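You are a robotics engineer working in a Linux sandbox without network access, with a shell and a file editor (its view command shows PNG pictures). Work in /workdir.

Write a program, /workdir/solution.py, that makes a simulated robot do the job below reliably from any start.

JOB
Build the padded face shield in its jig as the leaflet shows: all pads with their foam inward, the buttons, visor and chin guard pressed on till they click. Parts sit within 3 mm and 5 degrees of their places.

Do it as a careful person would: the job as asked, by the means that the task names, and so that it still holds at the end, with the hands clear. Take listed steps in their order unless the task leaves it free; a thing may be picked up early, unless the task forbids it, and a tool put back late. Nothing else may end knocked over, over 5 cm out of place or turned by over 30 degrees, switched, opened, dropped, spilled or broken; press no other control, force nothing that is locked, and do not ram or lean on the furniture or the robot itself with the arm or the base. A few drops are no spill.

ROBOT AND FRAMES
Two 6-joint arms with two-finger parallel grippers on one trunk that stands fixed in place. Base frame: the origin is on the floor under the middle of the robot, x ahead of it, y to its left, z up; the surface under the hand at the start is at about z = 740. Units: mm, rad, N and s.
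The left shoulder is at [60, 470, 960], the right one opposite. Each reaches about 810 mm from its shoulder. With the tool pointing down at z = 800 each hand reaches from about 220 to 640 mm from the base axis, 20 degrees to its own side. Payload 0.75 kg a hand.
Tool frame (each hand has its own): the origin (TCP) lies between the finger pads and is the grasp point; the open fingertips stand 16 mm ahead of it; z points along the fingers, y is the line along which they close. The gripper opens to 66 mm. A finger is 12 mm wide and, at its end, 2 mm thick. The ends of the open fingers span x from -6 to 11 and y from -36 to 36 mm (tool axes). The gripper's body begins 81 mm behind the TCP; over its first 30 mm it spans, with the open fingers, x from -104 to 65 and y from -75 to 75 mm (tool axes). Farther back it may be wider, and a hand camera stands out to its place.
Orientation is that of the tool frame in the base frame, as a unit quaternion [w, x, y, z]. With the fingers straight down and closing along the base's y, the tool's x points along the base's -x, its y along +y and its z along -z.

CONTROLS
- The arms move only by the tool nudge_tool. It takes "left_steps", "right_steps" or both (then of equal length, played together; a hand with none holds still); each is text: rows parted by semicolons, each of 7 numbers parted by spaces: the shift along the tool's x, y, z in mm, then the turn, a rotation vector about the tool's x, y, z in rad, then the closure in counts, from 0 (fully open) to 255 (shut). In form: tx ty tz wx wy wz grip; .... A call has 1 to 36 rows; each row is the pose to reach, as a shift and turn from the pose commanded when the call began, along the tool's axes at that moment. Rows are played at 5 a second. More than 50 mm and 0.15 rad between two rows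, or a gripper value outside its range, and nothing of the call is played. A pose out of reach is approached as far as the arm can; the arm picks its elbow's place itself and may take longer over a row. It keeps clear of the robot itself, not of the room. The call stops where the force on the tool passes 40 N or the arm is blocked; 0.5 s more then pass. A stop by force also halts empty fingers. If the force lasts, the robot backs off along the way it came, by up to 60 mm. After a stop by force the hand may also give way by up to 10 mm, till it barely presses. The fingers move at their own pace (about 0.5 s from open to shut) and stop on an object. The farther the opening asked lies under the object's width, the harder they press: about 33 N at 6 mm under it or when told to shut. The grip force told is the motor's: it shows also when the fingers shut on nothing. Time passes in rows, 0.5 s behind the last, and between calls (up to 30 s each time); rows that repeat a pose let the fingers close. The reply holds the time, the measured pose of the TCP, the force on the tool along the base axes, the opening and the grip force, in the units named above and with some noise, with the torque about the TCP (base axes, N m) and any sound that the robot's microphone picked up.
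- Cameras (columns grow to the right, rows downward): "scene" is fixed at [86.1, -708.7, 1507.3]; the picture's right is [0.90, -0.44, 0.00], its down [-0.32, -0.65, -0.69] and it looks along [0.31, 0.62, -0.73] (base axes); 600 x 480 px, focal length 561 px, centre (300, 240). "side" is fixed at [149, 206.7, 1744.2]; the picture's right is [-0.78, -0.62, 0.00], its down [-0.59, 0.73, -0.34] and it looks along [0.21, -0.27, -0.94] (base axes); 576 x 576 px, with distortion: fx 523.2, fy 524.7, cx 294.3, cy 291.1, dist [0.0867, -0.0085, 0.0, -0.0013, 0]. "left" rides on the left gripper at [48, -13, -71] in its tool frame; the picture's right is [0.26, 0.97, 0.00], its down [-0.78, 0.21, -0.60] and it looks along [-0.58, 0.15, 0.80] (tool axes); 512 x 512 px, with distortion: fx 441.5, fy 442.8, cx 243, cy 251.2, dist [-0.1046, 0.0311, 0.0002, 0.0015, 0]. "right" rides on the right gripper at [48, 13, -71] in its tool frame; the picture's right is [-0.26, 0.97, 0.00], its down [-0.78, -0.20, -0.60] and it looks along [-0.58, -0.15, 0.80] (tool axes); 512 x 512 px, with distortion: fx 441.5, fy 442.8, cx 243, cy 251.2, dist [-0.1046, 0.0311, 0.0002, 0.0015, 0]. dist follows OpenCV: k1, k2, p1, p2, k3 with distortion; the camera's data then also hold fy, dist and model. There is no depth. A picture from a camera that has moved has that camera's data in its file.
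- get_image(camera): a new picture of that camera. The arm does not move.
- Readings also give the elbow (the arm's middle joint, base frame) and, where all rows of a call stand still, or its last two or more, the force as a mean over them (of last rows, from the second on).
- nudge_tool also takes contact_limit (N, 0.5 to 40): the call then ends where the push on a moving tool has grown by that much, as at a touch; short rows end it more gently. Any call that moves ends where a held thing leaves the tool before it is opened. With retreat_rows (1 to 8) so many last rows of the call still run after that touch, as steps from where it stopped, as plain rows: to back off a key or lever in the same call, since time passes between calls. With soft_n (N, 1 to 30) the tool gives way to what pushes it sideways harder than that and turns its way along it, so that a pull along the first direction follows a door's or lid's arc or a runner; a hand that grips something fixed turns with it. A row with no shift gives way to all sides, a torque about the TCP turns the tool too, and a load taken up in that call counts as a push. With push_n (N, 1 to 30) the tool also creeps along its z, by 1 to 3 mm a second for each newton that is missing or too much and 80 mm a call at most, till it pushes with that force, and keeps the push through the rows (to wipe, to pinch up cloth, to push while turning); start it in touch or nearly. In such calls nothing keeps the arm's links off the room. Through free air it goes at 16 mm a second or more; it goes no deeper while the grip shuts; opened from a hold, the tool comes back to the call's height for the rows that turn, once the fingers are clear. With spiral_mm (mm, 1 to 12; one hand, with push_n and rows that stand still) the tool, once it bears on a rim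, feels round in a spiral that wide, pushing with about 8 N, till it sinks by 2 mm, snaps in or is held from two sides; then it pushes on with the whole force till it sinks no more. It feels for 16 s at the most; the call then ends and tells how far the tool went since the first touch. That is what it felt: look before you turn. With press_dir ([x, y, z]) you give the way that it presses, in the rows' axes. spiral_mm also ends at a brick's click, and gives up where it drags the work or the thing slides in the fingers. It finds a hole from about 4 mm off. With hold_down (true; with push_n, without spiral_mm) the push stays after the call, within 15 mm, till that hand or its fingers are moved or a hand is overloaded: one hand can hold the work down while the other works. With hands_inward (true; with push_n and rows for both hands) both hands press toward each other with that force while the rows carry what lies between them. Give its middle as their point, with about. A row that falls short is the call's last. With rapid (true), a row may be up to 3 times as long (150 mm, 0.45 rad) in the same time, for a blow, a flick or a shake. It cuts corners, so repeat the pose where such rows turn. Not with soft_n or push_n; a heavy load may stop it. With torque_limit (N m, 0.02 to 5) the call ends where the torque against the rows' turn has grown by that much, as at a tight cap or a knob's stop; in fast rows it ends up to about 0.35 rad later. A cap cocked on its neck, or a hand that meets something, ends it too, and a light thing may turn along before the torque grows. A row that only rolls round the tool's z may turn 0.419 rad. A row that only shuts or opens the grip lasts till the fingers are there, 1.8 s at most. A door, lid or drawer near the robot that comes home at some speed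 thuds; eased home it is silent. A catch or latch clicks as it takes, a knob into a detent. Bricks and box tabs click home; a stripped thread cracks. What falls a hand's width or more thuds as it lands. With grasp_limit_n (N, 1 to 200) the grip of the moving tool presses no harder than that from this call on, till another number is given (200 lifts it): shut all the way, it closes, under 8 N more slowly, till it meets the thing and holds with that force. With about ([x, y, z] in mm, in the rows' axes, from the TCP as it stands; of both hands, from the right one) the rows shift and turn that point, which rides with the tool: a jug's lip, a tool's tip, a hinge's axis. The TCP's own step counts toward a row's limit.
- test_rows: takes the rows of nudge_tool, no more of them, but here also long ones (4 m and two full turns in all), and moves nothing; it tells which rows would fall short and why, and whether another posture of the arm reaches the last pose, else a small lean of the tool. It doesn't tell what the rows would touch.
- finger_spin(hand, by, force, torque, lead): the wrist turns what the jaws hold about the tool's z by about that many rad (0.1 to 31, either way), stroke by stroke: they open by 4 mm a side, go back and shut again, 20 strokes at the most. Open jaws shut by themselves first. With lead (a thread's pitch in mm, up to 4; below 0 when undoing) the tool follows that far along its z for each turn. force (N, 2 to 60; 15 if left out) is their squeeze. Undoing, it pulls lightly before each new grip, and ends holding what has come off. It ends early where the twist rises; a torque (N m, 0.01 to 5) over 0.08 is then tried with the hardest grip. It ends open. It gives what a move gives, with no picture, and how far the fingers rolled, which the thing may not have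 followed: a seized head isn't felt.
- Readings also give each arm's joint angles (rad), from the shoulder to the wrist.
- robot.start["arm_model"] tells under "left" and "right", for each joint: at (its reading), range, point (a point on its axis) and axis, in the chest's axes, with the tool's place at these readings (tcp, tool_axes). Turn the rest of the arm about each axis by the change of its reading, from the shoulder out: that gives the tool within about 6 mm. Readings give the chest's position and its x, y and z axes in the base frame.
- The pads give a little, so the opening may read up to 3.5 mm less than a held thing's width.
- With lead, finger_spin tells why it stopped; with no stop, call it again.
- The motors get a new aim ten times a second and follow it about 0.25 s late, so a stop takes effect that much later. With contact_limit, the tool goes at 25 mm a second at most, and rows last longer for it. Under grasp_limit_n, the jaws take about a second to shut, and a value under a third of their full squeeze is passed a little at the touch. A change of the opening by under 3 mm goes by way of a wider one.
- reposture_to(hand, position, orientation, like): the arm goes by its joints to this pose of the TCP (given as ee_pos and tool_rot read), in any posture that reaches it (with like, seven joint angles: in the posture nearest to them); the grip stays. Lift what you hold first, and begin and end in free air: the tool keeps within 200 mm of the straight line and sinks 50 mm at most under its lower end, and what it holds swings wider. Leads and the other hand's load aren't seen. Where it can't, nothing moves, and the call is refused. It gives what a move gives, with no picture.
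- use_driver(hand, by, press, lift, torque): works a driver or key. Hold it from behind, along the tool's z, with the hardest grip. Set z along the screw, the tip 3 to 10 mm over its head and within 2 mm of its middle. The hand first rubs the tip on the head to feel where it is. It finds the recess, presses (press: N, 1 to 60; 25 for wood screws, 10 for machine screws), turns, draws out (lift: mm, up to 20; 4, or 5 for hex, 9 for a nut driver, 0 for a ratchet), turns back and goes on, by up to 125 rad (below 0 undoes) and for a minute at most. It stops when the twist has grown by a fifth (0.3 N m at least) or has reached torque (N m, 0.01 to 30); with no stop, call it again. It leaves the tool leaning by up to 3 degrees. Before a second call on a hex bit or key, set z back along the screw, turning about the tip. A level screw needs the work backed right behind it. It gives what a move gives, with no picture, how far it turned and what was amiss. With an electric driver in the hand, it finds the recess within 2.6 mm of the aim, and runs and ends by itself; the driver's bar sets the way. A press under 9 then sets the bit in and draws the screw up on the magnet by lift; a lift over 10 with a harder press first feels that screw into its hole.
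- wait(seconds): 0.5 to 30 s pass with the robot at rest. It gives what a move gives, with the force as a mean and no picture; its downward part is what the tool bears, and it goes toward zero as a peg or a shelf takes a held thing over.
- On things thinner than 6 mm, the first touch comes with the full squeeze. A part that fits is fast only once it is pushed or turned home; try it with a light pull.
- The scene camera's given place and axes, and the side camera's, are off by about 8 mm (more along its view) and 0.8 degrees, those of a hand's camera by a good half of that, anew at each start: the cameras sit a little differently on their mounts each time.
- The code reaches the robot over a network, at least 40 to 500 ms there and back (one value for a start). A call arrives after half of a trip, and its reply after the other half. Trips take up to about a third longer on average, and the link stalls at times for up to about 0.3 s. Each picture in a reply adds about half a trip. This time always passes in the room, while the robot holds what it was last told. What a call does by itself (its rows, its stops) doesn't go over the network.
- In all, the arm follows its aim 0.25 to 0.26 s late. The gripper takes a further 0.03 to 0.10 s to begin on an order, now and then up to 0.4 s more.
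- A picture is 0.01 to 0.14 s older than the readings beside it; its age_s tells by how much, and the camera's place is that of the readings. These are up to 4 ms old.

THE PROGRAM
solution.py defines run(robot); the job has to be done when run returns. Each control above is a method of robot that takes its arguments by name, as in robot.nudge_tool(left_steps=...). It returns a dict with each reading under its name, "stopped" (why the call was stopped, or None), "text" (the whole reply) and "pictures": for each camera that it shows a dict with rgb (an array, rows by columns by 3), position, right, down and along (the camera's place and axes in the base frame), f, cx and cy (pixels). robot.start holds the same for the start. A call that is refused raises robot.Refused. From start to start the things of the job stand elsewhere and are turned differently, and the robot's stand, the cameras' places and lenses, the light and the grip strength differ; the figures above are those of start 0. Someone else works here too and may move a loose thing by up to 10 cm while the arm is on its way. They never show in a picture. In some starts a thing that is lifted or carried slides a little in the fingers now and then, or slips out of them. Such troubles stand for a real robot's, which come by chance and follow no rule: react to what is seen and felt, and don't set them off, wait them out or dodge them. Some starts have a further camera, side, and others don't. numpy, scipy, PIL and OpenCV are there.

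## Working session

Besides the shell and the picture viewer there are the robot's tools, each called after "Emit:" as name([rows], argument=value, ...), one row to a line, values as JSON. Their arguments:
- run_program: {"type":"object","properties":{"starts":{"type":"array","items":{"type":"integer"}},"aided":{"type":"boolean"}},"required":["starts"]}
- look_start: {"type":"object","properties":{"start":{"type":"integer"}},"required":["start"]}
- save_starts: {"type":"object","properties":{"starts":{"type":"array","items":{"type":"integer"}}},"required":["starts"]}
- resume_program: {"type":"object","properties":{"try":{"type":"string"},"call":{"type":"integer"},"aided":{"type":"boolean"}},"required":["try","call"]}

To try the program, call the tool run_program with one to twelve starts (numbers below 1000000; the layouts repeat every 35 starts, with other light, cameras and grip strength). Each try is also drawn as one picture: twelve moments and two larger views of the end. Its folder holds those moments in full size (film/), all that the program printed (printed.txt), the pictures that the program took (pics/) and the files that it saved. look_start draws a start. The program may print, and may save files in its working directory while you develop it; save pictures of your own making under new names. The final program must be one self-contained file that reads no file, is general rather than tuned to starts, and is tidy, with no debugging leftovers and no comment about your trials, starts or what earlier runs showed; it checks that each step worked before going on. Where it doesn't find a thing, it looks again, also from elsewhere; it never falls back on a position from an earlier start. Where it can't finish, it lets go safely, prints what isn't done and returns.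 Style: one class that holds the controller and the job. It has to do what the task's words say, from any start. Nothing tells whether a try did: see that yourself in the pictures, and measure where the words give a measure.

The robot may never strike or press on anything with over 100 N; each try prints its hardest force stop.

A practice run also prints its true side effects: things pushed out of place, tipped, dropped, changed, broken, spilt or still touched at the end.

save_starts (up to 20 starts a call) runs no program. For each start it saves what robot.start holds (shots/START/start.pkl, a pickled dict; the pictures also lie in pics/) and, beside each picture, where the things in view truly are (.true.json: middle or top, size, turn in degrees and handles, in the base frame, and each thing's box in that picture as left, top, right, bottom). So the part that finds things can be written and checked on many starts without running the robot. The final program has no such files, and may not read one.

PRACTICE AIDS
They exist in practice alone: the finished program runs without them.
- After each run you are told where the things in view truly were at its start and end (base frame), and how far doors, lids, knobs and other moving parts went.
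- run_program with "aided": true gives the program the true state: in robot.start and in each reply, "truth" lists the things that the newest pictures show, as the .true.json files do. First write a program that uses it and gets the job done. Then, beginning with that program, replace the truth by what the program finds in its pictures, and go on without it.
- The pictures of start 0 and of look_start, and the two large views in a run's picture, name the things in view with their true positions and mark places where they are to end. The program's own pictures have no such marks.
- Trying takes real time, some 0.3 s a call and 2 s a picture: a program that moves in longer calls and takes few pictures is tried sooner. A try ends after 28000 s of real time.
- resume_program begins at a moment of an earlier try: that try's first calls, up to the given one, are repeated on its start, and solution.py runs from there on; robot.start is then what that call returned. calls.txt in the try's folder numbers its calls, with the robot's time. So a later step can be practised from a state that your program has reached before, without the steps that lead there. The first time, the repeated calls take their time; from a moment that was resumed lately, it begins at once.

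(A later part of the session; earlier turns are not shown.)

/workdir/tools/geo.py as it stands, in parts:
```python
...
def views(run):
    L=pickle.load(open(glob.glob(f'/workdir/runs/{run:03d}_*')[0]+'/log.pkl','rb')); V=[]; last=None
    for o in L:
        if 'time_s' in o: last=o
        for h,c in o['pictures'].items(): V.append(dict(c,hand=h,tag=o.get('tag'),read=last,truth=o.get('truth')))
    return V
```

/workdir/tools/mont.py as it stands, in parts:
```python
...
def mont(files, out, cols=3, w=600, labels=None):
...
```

Emit:
run_program(starts=[0,1], aided=true)

```text
start 0: the program ran to its end; ended at 65 s after 49 calls; force stops 0; side effects: none; picture: runs/008_start0/film.png
truly, at the start (base frame, mm): shield frame middle [347.0, 224.0, 753.0], turned 171.0 degrees; back strap middle [558.0, 225.0, 747.0], turned 48.0 degrees; wide pad middle [600.0, -379.0, 749.0], turned -42.0 degrees; wide pad middle [440.0, -192.0, 749.0], turned -50.0 degrees; wide pad middle [526.0, -223.0, 749.0], turned 158.0 degrees; wide pad middle [310.0, -257.0, 749.0], turned 95.0 degrees; temple pad middle [581.0, -224.0, 749.0], turned 86.0 degrees; temple pad middle [270.0, -197.0, 749.0], turned -156.0 degrees; strap button middle [286.0, -359.0, 746.0], turned 140.0 degrees; strap button middle [291.0, -102.0, 746.0], turned -160.0 degrees; shield visor middle [431.0, -449.0, 820.0], turned 166.0 degrees; chin guard middle [377.0, -275.0, 747.0], turned 90.0 degrees
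truly, at the end (base frame, mm): shield frame middle [347.0, 224.0, 753.0], turned 171.0 degrees; back strap middle [558.0, 225.0, 747.0], turned 48.0 degrees; wide pad middle [600.0, -379.0, 749.0], turned -42.0 degrees; wide pad middle [440.0, -192.0, 749.0], turned -50.0 degrees; wide pad middle [526.0, -223.0, 749.0], turned 158.0 degrees; wide pad middle [310.0, -257.0, 749.0], turned 95.0 degrees; temple pad middle [581.0, -224.0, 749.0], turned 86.0 degrees; temple pad middle [270.0, -197.0, 749.0], turned -156.0 degrees; strap button middle [286.0, -359.0, 746.0], turned 140.0 degrees; strap button middle [291.0, -102.0, 746.0], turned -160.0 degrees; shield visor middle [431.0, -449.0, 820.0], turned 166.0 degrees; chin guard middle [377.0, -275.0, 747.0], turned 90.0 degrees; clip packet middle [410.0, -580.0, 751.0], turned -95.0 degrees; pad packet middle [510.0, -640.0, 751.0], turned -95.0 degrees; ear saver bundle middle [320.0, -630.0, 750.0], turned -86.0 degrees
{'name': 'shield visor', 'centre': [431.0, -449.0, 820.0], 'size': [182.0, 64.0, 160.0], 'yaw': 166.0, 'tilt': 0, 'foot_top_z': [740.0, 900.0], 'handles': [[424.0, -479.0, 885.0]]}

start 1: the program ran to its end; ended at 61 s after 41 calls; force stops 0; side effects: none; picture: runs/008_start1/film.png
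truly, at the start (base frame, mm): shield frame middle [312.0, 395.0, 753.0], turned -82.0 degrees; back strap middle [511.0, 280.0, 747.0], turned -50.0 degrees; wide pad middle [235.0, 141.0, 749.0], turned -177.0 degrees; wide pad middle [598.0, 92.0, 749.0], turned -28.0 degrees; wide pad middle [280.0, -108.0, 749.0], turned 77.0 degrees; wide pad middle [344.0, -356.0, 749.0], turned -2.0 degrees; temple pad middle [280.0, -403.0, 749.0], turned 56.0 degrees; temple pad middle [325.0, -249.0, 749.0], turned 159.0 degrees; strap button middle [297.0, -59.0, 746.0], turned 177.0 degrees; strap button middle [318.0, 248.0, 746.0], turned -82.0 degrees; shield visor middle [458.0, -155.0, 820.0], turned -166.0 degrees; chin guard middle [482.0, -336.0, 747.0], turned 50.0 degrees
truly, at the end (base frame, mm): shield frame middle [312.0, 395.0, 753.0], turned -82.0 degrees; back strap middle [511.0, 280.0, 747.0], turned -50.0 degrees; wide pad middle [235.0, 141.0, 749.0], turned -177.0 degrees; wide pad middle [598.0, 92.0, 749.0], turned -28.0 degrees; wide pad middle [280.0, -108.0, 749.0], turned 77.0 degrees; wide pad middle [344.0, -356.0, 749.0], turned -2.0 degrees; temple pad middle [280.0, -403.0, 749.0], turned 56.0 degrees; temple pad middle [325.0, -249.0, 749.0], turned 159.0 degrees; strap button middle [297.0, -59.0, 746.0], turned 177.0 degrees; strap button middle [318.0, 248.0, 746.0], turned -82.0 degrees; shield visor middle [458.0, -155.0, 820.0], turned -166.0 degrees; chin guard middle [482.0, -336.0, 747.0], turned 50.0 degrees; leaflet middle [738.0, 11.0, 873.0], turned -92.0 degrees; clip packet middle [360.0, -480.0, 751.0], turned -95.0 degrees; pad packet middle [460.0, -540.0, 751.0], turned -95.0 degrees
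{'name': 'shield visor', 'centre': [458.0, -155.0, 820.0], 'size': [182.0, 64.0, 160.0], 'yaw': -166.0, 'tilt': 0, 'foot_top_z': [740.0, 900.0], 'handles': [[465.0, -185.0, 885.0]]}
skip far
```

```bash
cd /workdir; ls; ls tools src runs; wc -l tools/*.py src/*.py; cat src/a_head.py src/b_solids.py
```

```text
pics
runs
shots
solution.py
src
start0
tools
v
runs:
002_start1
004_start0
005_start0
006_start2
007_start2
008_start0
008_start1

src:
a_head.py
b_solids.py

tools:
base.py
e1.py
e2.py
e3.py
e4.py
env.py
f1.py
f2.py
f3.py
geo.py
mont.py
pm.py
vis0.py
   70 tools/base.py
   13 tools/e1.py
   32 tools/e2.py
   21 tools/e3.py
   19 tools/e4.py
    6 tools/env.py
   18 tools/f1.py
   20 tools/f2.py
   20 tools/f3.py
   31 tools/geo.py
   19 tools/mont.py
  115 tools/pm.py
   56 tools/vis0.py
   84 src/a_head.py
   89 src/b_solids.py
  613 total
"""Builds the padded face shield in its jig with two arms and their hand cameras."""

import itertools
from types import SimpleNamespace as Record

import cv2
import numpy as np
from scipy.spatial import ConvexHull
from scipy.spatial.transform import Rotation

TABLE = 740.0
HANDS = ("left", "right")
UP = np.array([0.0, 0.0, 1.0])


# ---------------------------------------------------------------- poses (4 x 4, mm)

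def pose(position=(0, 0, 0), axes=None):
    matrix = np.eye(4)
    matrix[:3, 3] = position
    if axes is not None:
        matrix[:3, :3] = axes
    return matrix


def turn(axis, angle):
    """A pure turn about axis 0, 1 or 2."""
    i, j = (axis + 1) % 3, (axis + 2) % 3
    matrix = np.eye(4)
    matrix[i, i] = matrix[j, j] = np.cos(angle)
    matrix[j, i] = np.sin(angle)
    matrix[i, j] = -matrix[j, i]
    return matrix


def flat(x, y, z=0.0, yaw=0.0):
    return pose((x, y, z)) @ turn(2, yaw)


def shift(x, y, z):
    return pose((x, y, z))


def inverse(matrix):
    axes = matrix[:3, :3].T
    return pose(-axes @ matrix[:3, 3], axes)


def twist(vector):
    """The pose given by a shift and a rotation vector."""
    return pose(vector[:3], cv2.Rodrigues(np.array(vector[3:], float))[0])


def untwist(matrix):
    return np.r_[matrix[:3, 3], Rotation.from_matrix(matrix[:3, :3]).as_rotvec()]


def carry(matrix, points):
    return np.asarray(points, float) @ matrix[:3, :3].T + matrix[:3, 3]


def heading(matrix):
    return np.arctan2(matrix[1, 0], matrix[0, 0])


def tilt(matrix):
    return np.arccos(np.clip(matrix[2, 2], -1, 1))


def wrap(angle):
    return (angle + np.pi) % (2 * np.pi) - np.pi


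def norm(vector):
    return np.linalg.norm(vector, axis=-1)


def unit(vector):
    return vector / (norm(vector)[..., None] + 1e-12)


def dot(a, b):
    return np.einsum("...i,...i", a, b)


# ---------------------------------------------------------------- solids made of convex pieces

def block(low, high, bevel=0.0):
    """Corner points of a box with bevelled edges."""
    middle, half = (np.add(low, high) / 2), np.subtract(high, low) / 2
    signs = np.array(list(itertools.product((-1, 1), repeat=3)))
    insets = bevel * (1 - np.eye(3)) if bevel else np.zeros((1, 3))
    return np.vstack([middle + signs * (half - inset) for inset in insets])


def bar(start, end, width, bottom, top, bevel=0.0):
    """A box that stands on the line between two points of the plane."""
    along = np.subtract(end, start)
    place = flat(*start, 0, np.arctan2(along[1], along[0]))
    return carry(place, block((0, -width / 2, bottom), (norm(along), width / 2, top), bevel))


def lathe(middle, profile, sides=20):
    """A round piece from (radius, height) pairs."""
    angles = np.arange(sides) * 2 * np.pi / sides
    return np.array([(middle[0] + r * np.cos(a), middle[1] + r * np.sin(a), z)
                     for r, z in profile for a in angles])


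def arc(profile, half_angle, count, centre=0.0):
    """Straight pieces that follow an arc round the x axis, from (radius, height) pairs."""
    angles = np.linspace(-half_angle, half_angle, count + 1)
    return [np.array([(centre + r * np.cos(a), r * np.sin(a), z) for r, z in profile for a in ends])
            for ends in zip(angles, angles[1:])]


def mirrored(pieces):
    return list(pieces) + [piece * (1, -1, 1) for piece in pieces]


def solid(spacing, **painted):
    """Planes of the convex pieces of each paint, and points along their edges."""
    planes, balls, paints, corners, edges = [], [], [], [], []
    for paint, pieces in painted.items():
        for points in pieces:
            hull = ConvexHull(points)
            normals = hull.equations[:, :3]
            first = sum(map(len, corners))
            for i, k in itertools.product(range(len(normals)), range(3)):
                j = hull.neighbors[i, k]
                if j > i and normals[i] @ normals[j] < 0.9999:
                    a, b = np.delete(hull.simplices[i], k)
                    count = max(1, round(norm(points[a] - points[b]) / spacing))
                    edges += [(first + a, first + b, (n + 0.5) / count, PAINTS.index(paint),
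                               *normals[i], *normals[j]) for n in range(count)]
            middle = (points.min(0) + points.max(0)) / 2
            planes.append(np.unique(hull.equations.round(5), axis=0))
            balls.append((*middle, norm(points - middle).max()))
            paints.append(PAINTS.index(paint))
            corners.append(points)
    most = max(map(len, planes))
    edges, corners = np.array(edges), np.vstack(corners)
    ends = edges[:, :2].astype(int)
    along = corners[ends[:, 1]] - corners[ends[:, 0]]
    return Record(planes=np.array([np.resize(p, (most, 4)) for p in planes], np.float32),
                  balls=np.array(balls), piece_paints=np.array(paints), corners=corners,
                  ends=ends, parts=edges[:, 2:3],
                  points=corners[ends[:, 0]] + along * edges[:, 2:3], along=unit(along),
                  paints=edges[:, 3].astype(int), faces=edges[:, 4:].reshape(-1, 2, 3))


def cast(bodies, rays):
    """Depth, paint and index of the first body on each ray; bodies: (solid, pose in the camera)."""
    depth = np.full(len(rays), np.inf)
    paint, owner = np.zeros(len(rays), int), np.full(len(rays), -1)
    for index, (body, place) in enumerate(bodies):
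        origin, local = inverse(place)[:3, 3], rays @ place[:3, :3]
        to_balls = body.balls[:, :3] - origin
        ahead = unit(local) @ to_balls.T
        ray, piece = np.nonzero((dot(to_balls, to_balls) - ahead ** 2 < body.balls[:, 3] ** 2)
                                & (ahead > -body.balls[:, 3]))
        slope = np.einsum("nfk,nk->nf", body.planes[piece, :, :3], local[ray].astype(np.float32))
        outside = (body.planes[:, :, :3] @ origin + body.planes[:, :, 3]).astype(np.float32)[piece]
        crossing = -outside / np.where(slope == 0, 1e-9, slope)
        enter = np.where(slope < 0, crossing, 0).max(1, initial=0)
        leave = np.where(slope >= 0, crossing, np.inf).min(1, initial=np.inf)
        hits = np.flatnonzero((enter < leave) & (enter < depth[ray]))
        hits = hits[np.argsort(-enter[hits])]
        depth[ray[hits]] = enter[hits]
        paint[ray[hits]] = body.piece_paints[piece[hits]]
        owner[ray[hits]] = index
    return depth, paint, owner
```

```bash
cd /workdir; cat tools/vis0.py tools/env.py tools/geo.py tools/mont.py tools/base.py
```

```text
PAINTS=("wood","plate","blue","green","red","yellow","orange","black","white","finger","steel","glass")
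COLOURS=np.array([(190,150,95),(205,203,185),(25,50,105),(25,105,35),(140,22,18),(170,140,15),(190,85,20),(28,28,28),(190,182,165),(22,17,8),(150,150,150),(150,140,110)],float)
def camera(c):
    R=np.array([c['right'],c['down'],c['along']],float).T; u,s,v=np.linalg.svd(R)
    return Record(rgb=c['rgb'].astype(np.float32),f=np.array([c['f'],c.get('fy',c['f'])]),centre=np.array([c['cx'],c['cy']]),dist=np.array(c.get('dist',[0]*5),float),place=pose(c['position'],u@v))
def pixels(view,xy):
    x,y=xy[...,0],xy[...,1]; r=np.minimum(x*x+y*y,1.5); k1,k2,p1,p2,k3=view.dist
    g=1+r*(k1+r*(k2+r*k3))
    return np.stack([x*g+2*p1*x*y+p2*(r+2*x*x),y*g+2*p2*x*y+p1*(r+2*y*y)],-1)*view.f+view.centre
def hom(xy): return np.concatenate([xy,np.ones(xy.shape[:-1]+(1,))],-1)
def sample(image,uv):
    uv=uv.astype(np.float32); return cv2.remap(image,uv[...,0],uv[...,1],cv2.INTER_LINEAR,borderMode=cv2.BORDER_REPLICATE)
def feat(rgb):
    l=np.log(rgb+12); return np.stack([l[...,0]-l[...,1],l[...,2]-l[...,1],0.3*l[...,1]],-1)
def outline(view,bodies,k,margin=2.0):
    body,place=bodies[k]; eye=inverse(place)[:3,3]
    side=np.einsum('nik,nk->ni',body.faces,body.points-eye)
    i=np.flatnonzero((side[:,0]*side[:,1]<0)&~((body.paints==1)&(body.points[:,2]<3))&(body.paints!=10))
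    X=carry(place,body.points[i]); z=X[:,2]; xy=X[:,:2]/np.maximum(z,1)[:,None]
    uv=pixels(view,xy); h,w=view.rgb.shape[:2]
    keep=(z>15)&(uv>4).all(1)&(uv<(w-5,h-5)).all(1)
    i,X,z,xy=i[keep],X[keep],z[keep],xy[keep]
    m=np.cross(X,body.along[i]@place[:3,:3].T)
    m*=np.sign(dot(m,body.faces[i].sum(1)@place[:3,:3].T))[:,None]
    n=unit(m[:,:2]); px=1/view.f[0]
    d,p,o=cast(bodies,hom(np.vstack([xy+n*margin*px,xy-n*margin*px*0.5,xy+n*0.3*px])))
    d,p,o=d.reshape(3,-1),p.reshape(3,-1),o.reshape(3,-1)
    keep=((d[0]>z-1.5)|(o[0]==k))&(p[0]!=body.paints[i])&(p[1]==body.paints[i])&(o[1]==k)&(p[2]==p[0])&(d[2]>z-3)
    return Record(index=i[keep],xy=xy[keep],normal=n[keep],inner=body.paints[i][keep],outer=p[0][keep])
def edges(view,o,reach,colours=COLOURS):
    s=np.arange(-reach-3,reach+3.01,0.5)
    prof=sample(view.rgb,pixels(view,o.xy[:,None]+o.normal[:,None]*s[None,:,None]/view.f[0]))
    F=feat(colours); u=F[o.inner]-F[o.outer]; u/=np.maximum(dot(u,u),0.02)[:,None]
    f=dot(feat(prof),u[:,None])
    sc=f[:,4:-8]-f[:,8:-4]; ss=s[6:-6]
    j=np.argmax(np.minimum(sc,1.2)*(1-0.4*(ss/(reach+1))**2),1); N=np.arange(len(j)); best=sc[N,j]
    win=prof[N[:,None],j[:,None]+np.arange(13)]
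    A,Bc=win[:,:3].mean(1),win[:,-3:].mean(1)
    S=9*np.eye(3)+0.09*A[:,:,None]*A[:,None]+0.003*Bc[:,:,None]*Bc[:,None]
    w=np.linalg.solve(S,(Bc-A)[...,None])[...,0]; q=dot(w,Bc-A)+1e-9
    a=np.clip(dot(win[:,2:-2]-A[:,None],w[:,None])/q[:,None],-0.1,1.1)
    off=ss[j]+(0.5-a).sum(1)*0.5
    good=(best>0.2)&(q>30)
    return off,good
def slide(view,o,reach,colours=COLOURS):
    st=max(1,len(o.xy)//250); uv=pixels(view,o.xy[::st]); n=o.normal[::st]
    g=np.arange(-reach,reach+1,2.); D=np.stack(np.meshgrid(g,g),-1).reshape(-1,2)
    F=feat(colours); u=(F[o.inner]-F[o.outer])[::st]; u/=np.maximum(dot(u,u),0.02)[:,None]
    im=feat(cv2.GaussianBlur(view.rgb,(0,0),1.2))
    sc=np.clip(dot(sample(im,(uv-2.5*n)[:,None]+D)-sample(im,(uv+2.5*n)[:,None]+D),u[:,None]),-0.3,0.8).mean(0)
    return D[sc.argmax()],sc.max()
def draw(view,outs,scale=2,offs=None):
    im=cv2.resize((255*(view.rgb/255)**0.7).astype(np.uint8)[...,::-1],None,fx=scale,fy=scale,interpolation=cv2.INTER_CUBIC)
    for o in outs:
        for u in pixels(view,o.xy): cv2.circle(im,tuple(((u+0.5)*scale-0.5).round().astype(int).tolist()),1 if scale>1.5 else 0,(255,0,255),-1)
    return im[::-1,::-1].copy()
import sys; sys.path.insert(0,'/workdir/tools')
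from geo import views,start,truth
from mont import mont,crop
import pickle,time
for _f in ('src/a_head.py','src/b_solids.py','tools/vis0.py','tools/pm.py'): exec(open('/workdir/'+_f).read())
np.set_printoptions(linewidth=200,suppress=True,precision=2)
import numpy as np, cv2, pickle, json, glob
def Kd(c):
    return np.array([[c['f'],0,c['cx']],[0,c.get('fy',c['f']),c['cy']],[0,0,1.]]), np.array(c.get('dist',[0,0,0,0,0]),float)
def Rc(c):
    R=np.array([c['right'],c['down'],c['along']],float).T
    u,s,v=np.linalg.svd(R); return u@v
def proj(c,P):
    K,d=Kd(c); P=(np.atleast_2d(P)-np.array(c['position']))@Rc(c)
    return cv2.projectPoints(P.reshape(-1,1,3),np.zeros(3),np.zeros(3),K,d)[0].reshape(-1,2)
def rays(c,uv):
    K,d=Kd(c); n=cv2.undistortPoints(np.array(uv,float).reshape(-1,1,2),K,d).reshape(-1,2)
    return np.c_[n,np.ones(len(n))]@Rc(c).T
def back(c,uv,z):
    r=rays(c,uv); p=np.array(c['position']); return p+r*((z-p[2])/r[:,2])[:,None]
def ortho(c,x0,x1,y0,y1,z,res):
    xs=np.arange(x1,x0,-res); ys=np.arange(y1,y0,-res)
    X,Y=np.meshgrid(xs,ys,indexing='ij')
    uv=proj(c,np.c_[X.ravel(),Y.ravel(),np.full(X.size,z)]).reshape(*X.shape,2).astype(np.float32)
    return cv2.remap(c['rgb'],uv[...,0],uv[...,1],cv2.INTER_CUBIC)
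def start(i): return pickle.load(open(f'/workdir/shots/{i}/start.pkl','rb'))
def truth(i):
    T={}
    for f in glob.glob(f'/workdir/shots/{i}/pics/*.true.json'):
        for t in json.load(open(f))['things']: T[(t['name'],tuple(t['centre']))]=t
    return list(T.values())
def views(run):
    L=pickle.load(open(glob.glob(f'/workdir/runs/{run:03d}_*')[0]+'/log.pkl','rb')); V=[]; last=None
    for o in L:
        if 'time_s' in o: last=o
        for h,c in o['pictures'].items(): V.append(dict(c,hand=h,tag=o.get('tag'),read=last,truth=o.get('truth')))
    return V
import sys, cv2, numpy as np
def mont(files, out, cols=3, w=600, labels=None):
    ims=[]
    for i,f in enumerate(files):
        im=cv2.imread(f) if isinstance(f,str) else f
        if im is None: im=np.zeros((480,600,3),np.uint8)
        h=int(im.shape[0]*w/im.shape[1]); im=cv2.resize(im,(w,h),interpolation=cv2.INTER_AREA if w<im.shape[1] else cv2.INTER_CUBIC)
        lab=labels[i] if labels else (f.split('/')[-1] if isinstance(f,str) else str(i))
        cv2.putText(im,lab,(3,14),0,0.5,(0,0,0),3);cv2.putText(im,lab,(3,14),0,0.5,(0,255,255),1)
        ims.append(im)
    H=max(i.shape[0] for i in ims)
    ims=[np.pad(i,((0,H-i.shape[0]),(0,0),(0,0))) for i in ims]
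    while len(ims)%cols: ims.append(np.zeros_like(ims[0]))
    cv2.imwrite(out,np.vstack([np.hstack(ims[i:i+cols]) for i in range(0,len(ims),cols)]))
if __name__=='__main__':
    mont(sys.argv[4:],sys.argv[1],int(sys.argv[2]),int(sys.argv[3]))
def crop(v,cx,cy,r,gam=0.7):
    a=v['rgb'][::-1,::-1,::-1]; a=np.pad(a,((r,r),(r,r),(0,0)))[cy:cy+2*r,cx:cx+2*r]
    return (255*(a/255.)**gam).astype('uint8')
import numpy as np, cv2, pickle
from scipy.spatial.transform import Rotation as Rot
def quat(q): return Rot.from_quat([q[1],q[2],q[3],q[0]]).as_matrix()
def rz(a): return Rot.from_rotvec([0,0,a]).as_matrix()
def ry(a): return Rot.from_rotvec([0,a,0]).as_matrix()
def rx(a): return Rot.from_rotvec([a,0,0]).as_matrix()
DOWN=np.diag([-1.,1,-1])
class B:
    def __init__(s,robot):
        s.r=robot; s.last=robot.start; s.log=[]
        s.cmd={h:(np.array(s.last[h+'_ee_pos']),quat(s.last[h+'_tool_rot'])) for h in('left','right')}
        s.g={'left':0,'right':0}
    def pose(s,h): return np.array(s.last[h+'_ee_pos']),quat(s.last[h+'_tool_rot'])
    def rows(s,h,p,R,g=None,v=45,w=0.14,hold=0):
        p0,R0=s.cmd[h]; g=s.g[h] if g is None else g
        d=R0.T@(np.array(p)-p0); rv=Rot.from_matrix(R0.T@R).as_rotvec()
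        n=max(1,int(np.ceil(max(np.linalg.norm(d)/v,np.linalg.norm(rv)/w))))
        ts=[(i+1)/n for i in range(n)]+[1]*hold
        return ';'.join(' '.join('%.4f'%x for x in [*(d*t),*(rv*t)])+' %d'%g for t in ts)
    def go(s,h,p,R,g=None,v=45,w=0.14,hold=0,show=False,**kw):
        o=s.r.nudge_tool(**{h+'_steps':s.rows(h,p,R,g,v,w,hold)},**kw)
        if g is not None: s.g[h]=g
        s.last=o; s.cmd[h]=(np.array(p,float),R)
        q,Q=s.pose(h)
        print(h,'cmd',np.round(p,1),'err',np.round(q-p,1),np.round(np.degrees(Rot.from_matrix(Q@R.T).as_rotvec()),1),'F',o[h+'_contact_force'],'gap',o[h+'_finger_gap'],'stop',o['stopped'],'t',o['time_s'],list(o['pictures']))
        if show: print(o['text'])
        s.log.append({k:v for k,v in o.items()})
        return o
    def pic(s,c):
        o=s.r.get_image(camera=c); s.log.append(dict(o)); return o
    def save(s): pickle.dump(s.log,open('log.pkl','wb'))
SH={'left':np.array([60.,470,960]),'right':np.array([60.,-470,960])}
def wrist_dist(h,p,R): return np.linalg.norm(np.array(p)-200*R[:,2]-SH[h])
CAMP={'left':np.array([48.,-13,-71]),'right':np.array([48.,13,-71])}
CAMA={'left':np.array([-.58,.15,.80]),'right':np.array([-.58,-.15,.80])}
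def lookat(h,target,dist,yaw,pitch):
    R=rz(yaw)@ry(-pitch)@DOWN
    a=CAMA[h]/np.linalg.norm(CAMA[h])
    p=np.array(target)-R@(CAMP[h]+a*dist)
    return p,R
SG={'left':-1,'right':1}
def fk(h,q):
    s=SG[h]; A=rz(s*q[0]); F=A@ry(q[1]+q[2]); R=F@rz(s*q[3])@ry(q[4])@rz(s*q[5])
    return SH[h]+A@ry(q[1])@[60,0,300]+F[:,2]*300+R[:,2]*200,R
def ik(h,p,R):
    s=SG[h]; w=np.array(p)-200*R[:,2]-SH[h]; L=np.hypot(60,300); d=np.linalg.norm(w); a=np.arctan2(60,300)
    if d>604: return None
    phi=np.arctan2(w[1],w[0]); el=np.arctan2(np.hypot(w[0],w[1]),w[2])
    q1=el-np.arccos((L*L+d*d-300**2)/(2*L*d))-a; q2=np.pi-np.arccos((L*L+300**2-d*d)/(2*L*300))+a
    M=(rz(phi)@ry(q1+q2)).T@R
    return np.array([s*phi,q1,q2,s*np.arctan2(M[1,2],M[0,2]),np.arccos(M[2,2]),s*np.arctan2(M[2,1],-M[2,0])])
def joints(o,h): return np.delete(np.array(o[h+'_joint angles']),2)
def ok(h,p,R):
    q=ik(h,p,R)
    return q is not None and abs(q[5])<2.95 and 0.3<q[4]<2.1 and abs(q[3])<1.5 and -1.7<q[1]<1.2 and q[2]<2.9
def goj(s,h,p,R,g=None,**kw):
    p0,R0=s.cmd[h]; q0=ik(h,p0,R0); q1=ik(h,p,R); g=s.g[h] if g is None else g
    n=1
    while True:
        P=[fk(h,q0+(q1-q0)*i/n) for i in range(n+1)]
        if all(np.linalg.norm(a[0]-b[0])<48 and Rot.from_matrix(a[1].T@b[1]).magnitude()<0.145 for a,b in zip(P,P[1:])): break
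        n+=1
    P=P[1:]
    while P:
        C,P=P[:18],P[18:]; p0,R0=s.cmd[h]
        rows=';'.join(' '.join('%.4f'%x for x in [*(R0.T@(a-p0)),*Rot.from_matrix(R0.T@A).as_rotvec()])+' %d'%g for a,A in C)
        o=s.r.nudge_tool(**{h+'_steps':rows},**kw); s.cmd[h]=C[-1]; s.last=o; s.g[h]=g; s.log.append(dict(o,cmd=dict(s.cmd)))
        if o['stopped'] or 'reach' in o['text']: print(o['text'])
    return o
B.goj=goj
```

```bash
cd /workdir; cat tools/pm.py; cat tools/e4.py
```

```text
# parametric models for offline fitting
def m_jig(P):
    L,W,H=P['L'],P['W'],P['H']
    def guide(x,y,yaw,l): 
        pr=[(0,0),(0,P['gh0']),(P['gc'],P['gh']),(P['gw'],P['gh']),(P['gw'],0)]
        return carry(flat(x,y,H,yaw),[(a,b,z) for a,z in pr for b in(-l/2,l/2)])
    red=[guide(P['fx'],0,0,P['gl'])]+mirrored([guide(P['sx'],P['sy'],np.pi/2,P['gl2']),guide(P['rx'],P['ry'],np.pi,P['gl3']),block((P['ux']-P['ul'],P['uy']-P['uw'],H),(P['ux']+P['ul'],P['uy']+P['uw'],H+P['uh']),P['ub'])])
    return dict(plate=[block((-L,-W,0),(L,W,H),P['pb'])],red=red,steel=mirrored([block((-12,W,0),(12,W+22,3))]))
P_jig=dict(L=120,W=110,H=8,pb=1.5,gh0=3,gh=7,gc=3.5,gw=8,fx=105,gl=16,gl2=16,gl3=16,sx=-33,sy=75,rx=-75,ry=72,ux=-105,uy=26,ul=8,uw=4,uh=6,ub=1.2)
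def m_frame(P):
    y,xc,xb,yb,w,h,bv=[P[k] for k in('y','xc','xb','yb','w','h','bv')]; xp=P['xp']
    def nubs(c,d):
        d=unit(np.array(d,float)); return [bar(c+d*s*(P['n0']),c+d*s*(P['n0']+P['nl']),w,h-1,h+P['nh'],bv) for s in(-1,1)]
    C=np.array([xc,y]);Bp=np.array([xb,yb]); cx=P['cx']; R=P['R']
    def strut(p,a): return bar(p,(cx+(R-2)*np.cos(a),(R-2)*np.sin(a)),P['sw'],0,P['sh'],bv)
    half=[bar((P['xa'],y),C,w,0,h,bv),bar((xp,y),(P['xa']+2,y),w,0,P['dh'],bv),bar(C,Bp,w,0,h,bv),*nubs((C+Bp)/2,Bp-C),*nubs(np.array([P['xt'],y]),(1,0)),
      lathe((xp,y),[(P['dr']-.8,0),(P['dr'],.8),(P['dr'],P['dh']-.8),(P['dr']-.8,P['dh'])]),lathe((xp,y),[(P['pr'],3),(P['pr'],P['ph']-P['pc']),(P['pt'],P['ph'])],12),
      strut(C,P['a1']),strut(Bp,P['a2']),carry(flat(cx,0,0,P['A']),block((R-P['e0'],P['e2'],0),(R+P['e1'],P['e3'],P['eh'])))]
    ch=arc([(R-P['ri'],0),(R-P['ri2'],P['hi']),(R-P['ri2']+1,P['hi']),(R-1,0)],P['A'],NSEG,cx)+arc([(R+P['ro'],0),(R+P['ro2'],P['ho']),(R+P['ro2']-1,P['ho']),(R+1,0)],P['A'],NSEG,cx)+arc([(R-2,0),(R-2,3),(R+2,3),(R+2,0)],P['A'],NSEG,cx)
    return dict(blue=mirrored(half)+[bar((xb,-yb),Bp,w,0,h,bv),*nubs(np.array([xb,0]),(0,1))]+ch)
NSEG=10
P_frame=dict(y=72,xc=32,xb=76,yb=30,w=3,h=12,bv=.6,xp=-68,n0=8.5,nl=3,nh=3,cx=4,R=96,sw=3,sh=6,xa=-57,dh=6,xt=0,dr=7,pr=2.5,ph=27,pc=2,pt=1,a1=1.16,a2=0.39,A=1.22,e0=4,e1=4,e2=1,e3=4,eh=12,ri=4,hi=17,ti=1,ro=4,ho=13)
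def m_strap(P):
    y,xb,yb,w,h,bv=[P[k] for k in('y','xb','yb','w','h','bv')]
    C=np.array([0,y]);Bp=np.array([xb,yb])
    half=[bar(C+unit(Bp-C)*5,Bp,w,0,h,bv),bar((xb,P['n0']),(xb,P['n0']+P['nl']),w,h-1,h+P['nh'],bv),lathe(C,[(P['r'],0),(P['r'],P['rh'])])]
    return dict(green=mirrored(half)+[bar((xb,-yb),Bp,w,0,h,bv)])
P_strap=dict(y=72,xb=-38,yb=34,w=3,h=12,bv=.6,n0=8.5,nl=3,nh=3,r=7,rh=12)
def m_pad(P,paint):
    c=P['c']
    return {paint:[block((-P['l'],P['f0'],P['z0']),(P['l'],P['f1'],P['z1']),P['b'])],'white':[block((-P['cl'],-c,P['ct']),(P['cl'],c,P['ch']),P['cb']),block((-P['cl'],-c,P['cz']),(P['cl'],-c+2,P['ct']+.5)),block((-P['cl'],c-2,P['cz']),(P['cl'],c,P['ct']+.5))]}
P_wide=dict(l=18,f0=4.2,f1=13.5,z0=0,z1=16,b=2,c=4.2,cl=7,ct=15,ch=17.5,cb=.5,cz=4)
P_temple=dict(P_wide,l=12)
def m_button(P): return dict(red=[lathe((0,0),[(P['r'],0),(P['r'],P['h']-P['b']),(P['r']-P['b'],P['h'])],28)])
P_button=dict(r=8.5,h=13,b=1)
def m_chin(P):
    R=P['R']; return dict(orange=arc([(R-P['w'],0),(R-P['w'],P['h']),(R+P['w'],P['h']),(R+P['w'],0)],P['A'],6,-R))
P_chin=dict(R=96,w=4,h=15,A=0.733)
def m_fing(P,gap=66):
    g=gap/2; z0,z1=P['zt'],-60
    one=np.array([(x,g+y,z) for z,x0,x1,t in((z0,P['a0'],P['a1'],P['t0']),(z1,P['b0'],P['b1'],P['t1'])) for x in(x0,x1) for y in(0,t)])
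    return dict(finger=mirrored([one]))
P_fing=dict(zt=16,a0=-6,a1=6,t0=2,b0=-20,b1=20,t1=25)
def tool_of(v):
    r=v['read']; h=v['hand']; q=r[h+'_tool_rot']
    return pose(r[h+'_ee_pos'],Rotation.from_quat([*q[1:],q[0]]).as_matrix())
def bundle(model,P,free,items,spacing=2.,iters=(12,8,5,3,3,2),sig=(5,0.05),psig=3.,extra=None,verbose=True,first_slide=0):
    """items: Records with view, place (body in camera), others (list of bodies)"""
    P=dict(P); P0=dict(P)
    for it in items:
        if not hasattr(it,'prior'): it.prior=it.place.copy()
    for n,reach in enumerate(iters):
        def mk(P,it): return model(P,*getattr(it,'args',()))
        cache={}
        nf=len(free); H=np.zeros((nf+6*len(items),)*2); g=np.zeros(len(H)); rms=[]
        for k,it in enumerate(items):
            key=getattr(it,'args',())
            if key not in cache:
                cn=lambda Q:np.vstack([p for ps in mk(Q,it).values() for p in ps])
                S=solid(spacing,**mk(P,it)); cache[key]=S,[(cn({**P,f:P[f]+1e-3})-S.corners)/1e-3 for f in free]
            S,dC=cache[key]
            if n==0 and first_slide:
                o=outline(it.view,[(S,it.place)]+it.others,0)
                if len(o.xy)>5:
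                    d,sc=slide(it.view,o,first_slide); z=np.median(carry(it.place,S.points[o.index])[:,2])
                    it.place=shift(*(d/it.view.f*z),0)@it.place
            o=outline(it.view,[(S,it.place)]+it.others,0); it.out=o
            sl=slice(nf+6*k,nf+6*k+6); W=np.diag(1/np.repeat(sig,3)**2)
            H[sl,sl]+=W; g[sl]-=W@untwist(inverse(it.prior)@it.place)
            if len(o.xy)<5: continue
            off,good=edges(it.view,o,reach); it.off,it.good=off,good
            Xb=S.points[o.index]; X=carry(it.place,Xb); f=it.view.f[0]
            m=np.c_[o.normal,-dot(o.normal,o.xy)]*(f/X[:,2:]); mb=m@it.place[:3,:3]
            e=S.ends[o.index]; t=S.parts[o.index]
            J=np.column_stack([dot(mb,d[e[:,0]]*(1-t)+d[e[:,1]]*t) for d in dC]+[mb,np.cross(Xb,mb)])
            c=max(reach/3,0.6); w=good/(1+(off/c)**2)/0.5**2
            ix=np.r_[:nf,sl]; H[np.ix_(ix,ix)]+=J.T@(J*w[:,None]); g[ix]+=J.T@(w*off)
            it.rms=np.median(np.abs(off[good])) if good.any() else 9; rms.append(it.rms)
        for j,f in enumerate(free):
            s=psig/(100 if f in('A','a1','a2') and abs(P0[f])<2 else 1); H[j,j]+=1/s**2; g[j]+=(P0[f]-P[f])/s**2
        if n<2:
            for j in range(nf): H[j,j]*=1+(3 if n==0 else 0.1)
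        if extra: extra(P,free,H,g)
        x=np.linalg.solve(H,g)
        for j,f in enumerate(free): P[f]+=x[j]
        for k,it in enumerate(items): it.place=it.place@twist(x[nf+6*k:nf+6*k+6])
        if verbose: print(reach,'med',np.round(np.median(rms),3),np.round(np.max(rms),2))
    sd=np.sqrt(np.diag(np.linalg.inv(H)))
    print(', '.join(f'{f}={P[f]:.3f}({sd[j]:.2f})' for j,f in enumerate(free)))
    return P
def m_fing(P,gap=66):
    g=gap/2; z0,z1=P['zt'],-60
    one=np.array([(x,g+y,z) for z,x0,x1,i,t in((z0,P['a0'],P['a1'],P['i0'],P['t0']),(z1,P['b0'],P['b1'],P['i1'],P['t1'])) for x in(x0,x1) for y in(i,t)])
    two=one*(1,-1,1); two[:,0]+=P['dx']; one[:,0]-=P['dx']
    return dict(finger=[one,two])
P_fing=dict(zt=16,a0=-2.4,a1=7.7,t0=1.5,b0=-15,b1=27.7,t1=19,i0=0,i1=0,dx=0)
P_fing=dict(P_fing,b0=-28.134, b1=23.619, t1=33.85, t0=1.582, a0=-1.848, a1=8.150, i1=6.994)
def mount_of(v):
    c=camera(v); it=Record(view=c,place=inverse(c.place)@tool_of(v),others=[],args=(v['read'][v['hand']+'_finger_gap'],))
    import io,contextlib
    with contextlib.redirect_stdout(io.StringIO()): bundle(m_fing,P_fing,[],[it],1.0,iters=(25,20,12,8,5,3,3,2),sig=(3,0.005),first_slide=30,verbose=False)
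    return it.place  # tool in camera
FING=solid(2,**m_fing(P_fing))
def items_for(V,I,place,M):
    out=[]
    for i in I:
        v=V[i]; c=camera(v); out.append(Record(i=i,v=v,view=c,place=M[v['hand']]@inverse(tool_of(v))@(place(v) if callable(place) else place),others=[(FING,M[v['hand']])]))
    return out

P_jig.update(L=122.524, gh0=3.163, gh=7.391, gc=2.817, gw=8.712, fx=103.683, gl=13.519, gl2=13.770, gl3=13.849, sx=-37.525, sy=74.493, rx=-77.928, ry=71.965, ux=-107.550, uy=25.011, ul=7.829, uw=3.852, uh=7.793, ub=1.343)
P_frame.update(xc=33.9,xb=76,yb=30,w=3.3,h=16,n0=7.9,nl=4,nh=2.8,cx=4,R=96.4,sw=3.6,sh=8,xa=-54.4,dh=8,xt=4,dr=7.2,pr=2.8,ph=27,pc=1.5,pt=1.4,a1=1.177,a2=.394,A=1.22,e0=3.6,e1=3.7,e2=1.4,e3=4.2,eh=11.3,ri=3.6,ri2=3.6,ro=3.5,ro2=3.5,hi=17.4,ho=13.2); P_frame.pop('ti')
P_frame.update(xc=33.896, xb=76.020, yb=29.919, w=3.347, h=16.031, bv=0.558, n0=7.865, nl=3.907, nh=2.778, cx=3.989, sw=3.606, sh=8.075, xa=-54.353, dh=7.801, xt=3.940, dr=7.289, pr=2.799, ph=26.797, pc=1.2, pt=1.6, a1=1.177, a2=0.394, A=1.221, e0=3.593, e1=3.728, e2=1.346, e3=4.205, eh=11.243, ri=3.604, hi=17.287, ro=3.753, ho=13.411, ri2=3.574, ro2=3.294)
P_strap.update(xb=-37.9,yb=33,w=3.2,h=11.8,bv=.5,n0=8,nl=3.7,nh=2.8,r=7.3,rh=12)
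P_chin.update(R=96.4,w=3.86,h=14.9)
P_temple.update(f0=3.9,f1=14,z1=17,b=2.05,c=3.9,cl=6.8,ct=15.5,ch=17.6,cb=.45); P_wide=dict(P_temple,l=18)
def run(robot):
    b=B(robot)
    t=[t for t in robot.start['truth'] if t['name']=='shield visor'][0]; print(t)
    c=np.array(t['centre']); a=np.radians(t['yaw'])+np.pi/2; W=rz(a); o=np.array([c[0],c[1],740])-W@[64.7,0,0]
    b.goj('left',[300,400,1050],DOWN); h='right'
    def shot(p,R,tag):
        if not ok(h,p,R): print('skip',tag); return
        u=b.cmd[h][0]*1;u[2]=max(u[2],985)
        if ok(h,u,b.cmd[h][1]): b.goj(h,u,b.cmd[h][1])
        u=p*1.;u[2]=max(u[2],985)
        if ok(h,u,R): b.goj(h,u,R)
        b.goj(h,p,R); b.last=robot.wait(seconds=0.5); b.log.append(dict(b.last,cmd=dict(b.cmd))); b.pic(h); b.log[-1]['tag']=tag
    for yaw in (0,1,-1): 
        shot(*lookat(h,c,330,yaw,0),'far')
    for ang in (-.85,0,.85):
        for flip in (1,-1):
            R=rz(a+ang+flip*np.pi/2)@DOWN; p=o+W@[96*np.cos(ang),96*np.sin(ang),160+16+30]
            shot(p,R,'near')
    b.save()
```

```bash
cd /workdir; sed -i "s|def views(run):|def views(run,st=''):|; s|glob.glob(f'/workdir/runs/{run:03d}_\*')\[0\]|sorted(glob.glob(f'/workdir/runs/{run:03d}_*{st}'))[0]|" tools/geo.py
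cat > /tmp/a.py <<'E'
exec(open('/workdir/tools/env.py').read())
V=views(8,'start0')+views(8,'start1')
print([(v['tag']) for v in V])
mont([v['rgb'][::-1,::-1,::-1].copy() for v in V],'/workdir/v/a.png',5,380,[v['tag'] for v in V])
E
rm -f v/a.png; python3 /tmp/a.py
```

```text
['far', 'far', 'far', 'near', 'near', 'near', 'near', 'near', 'near', 'far', 'far', 'near', 'near', 'near', 'near', 'near', 'near']
```

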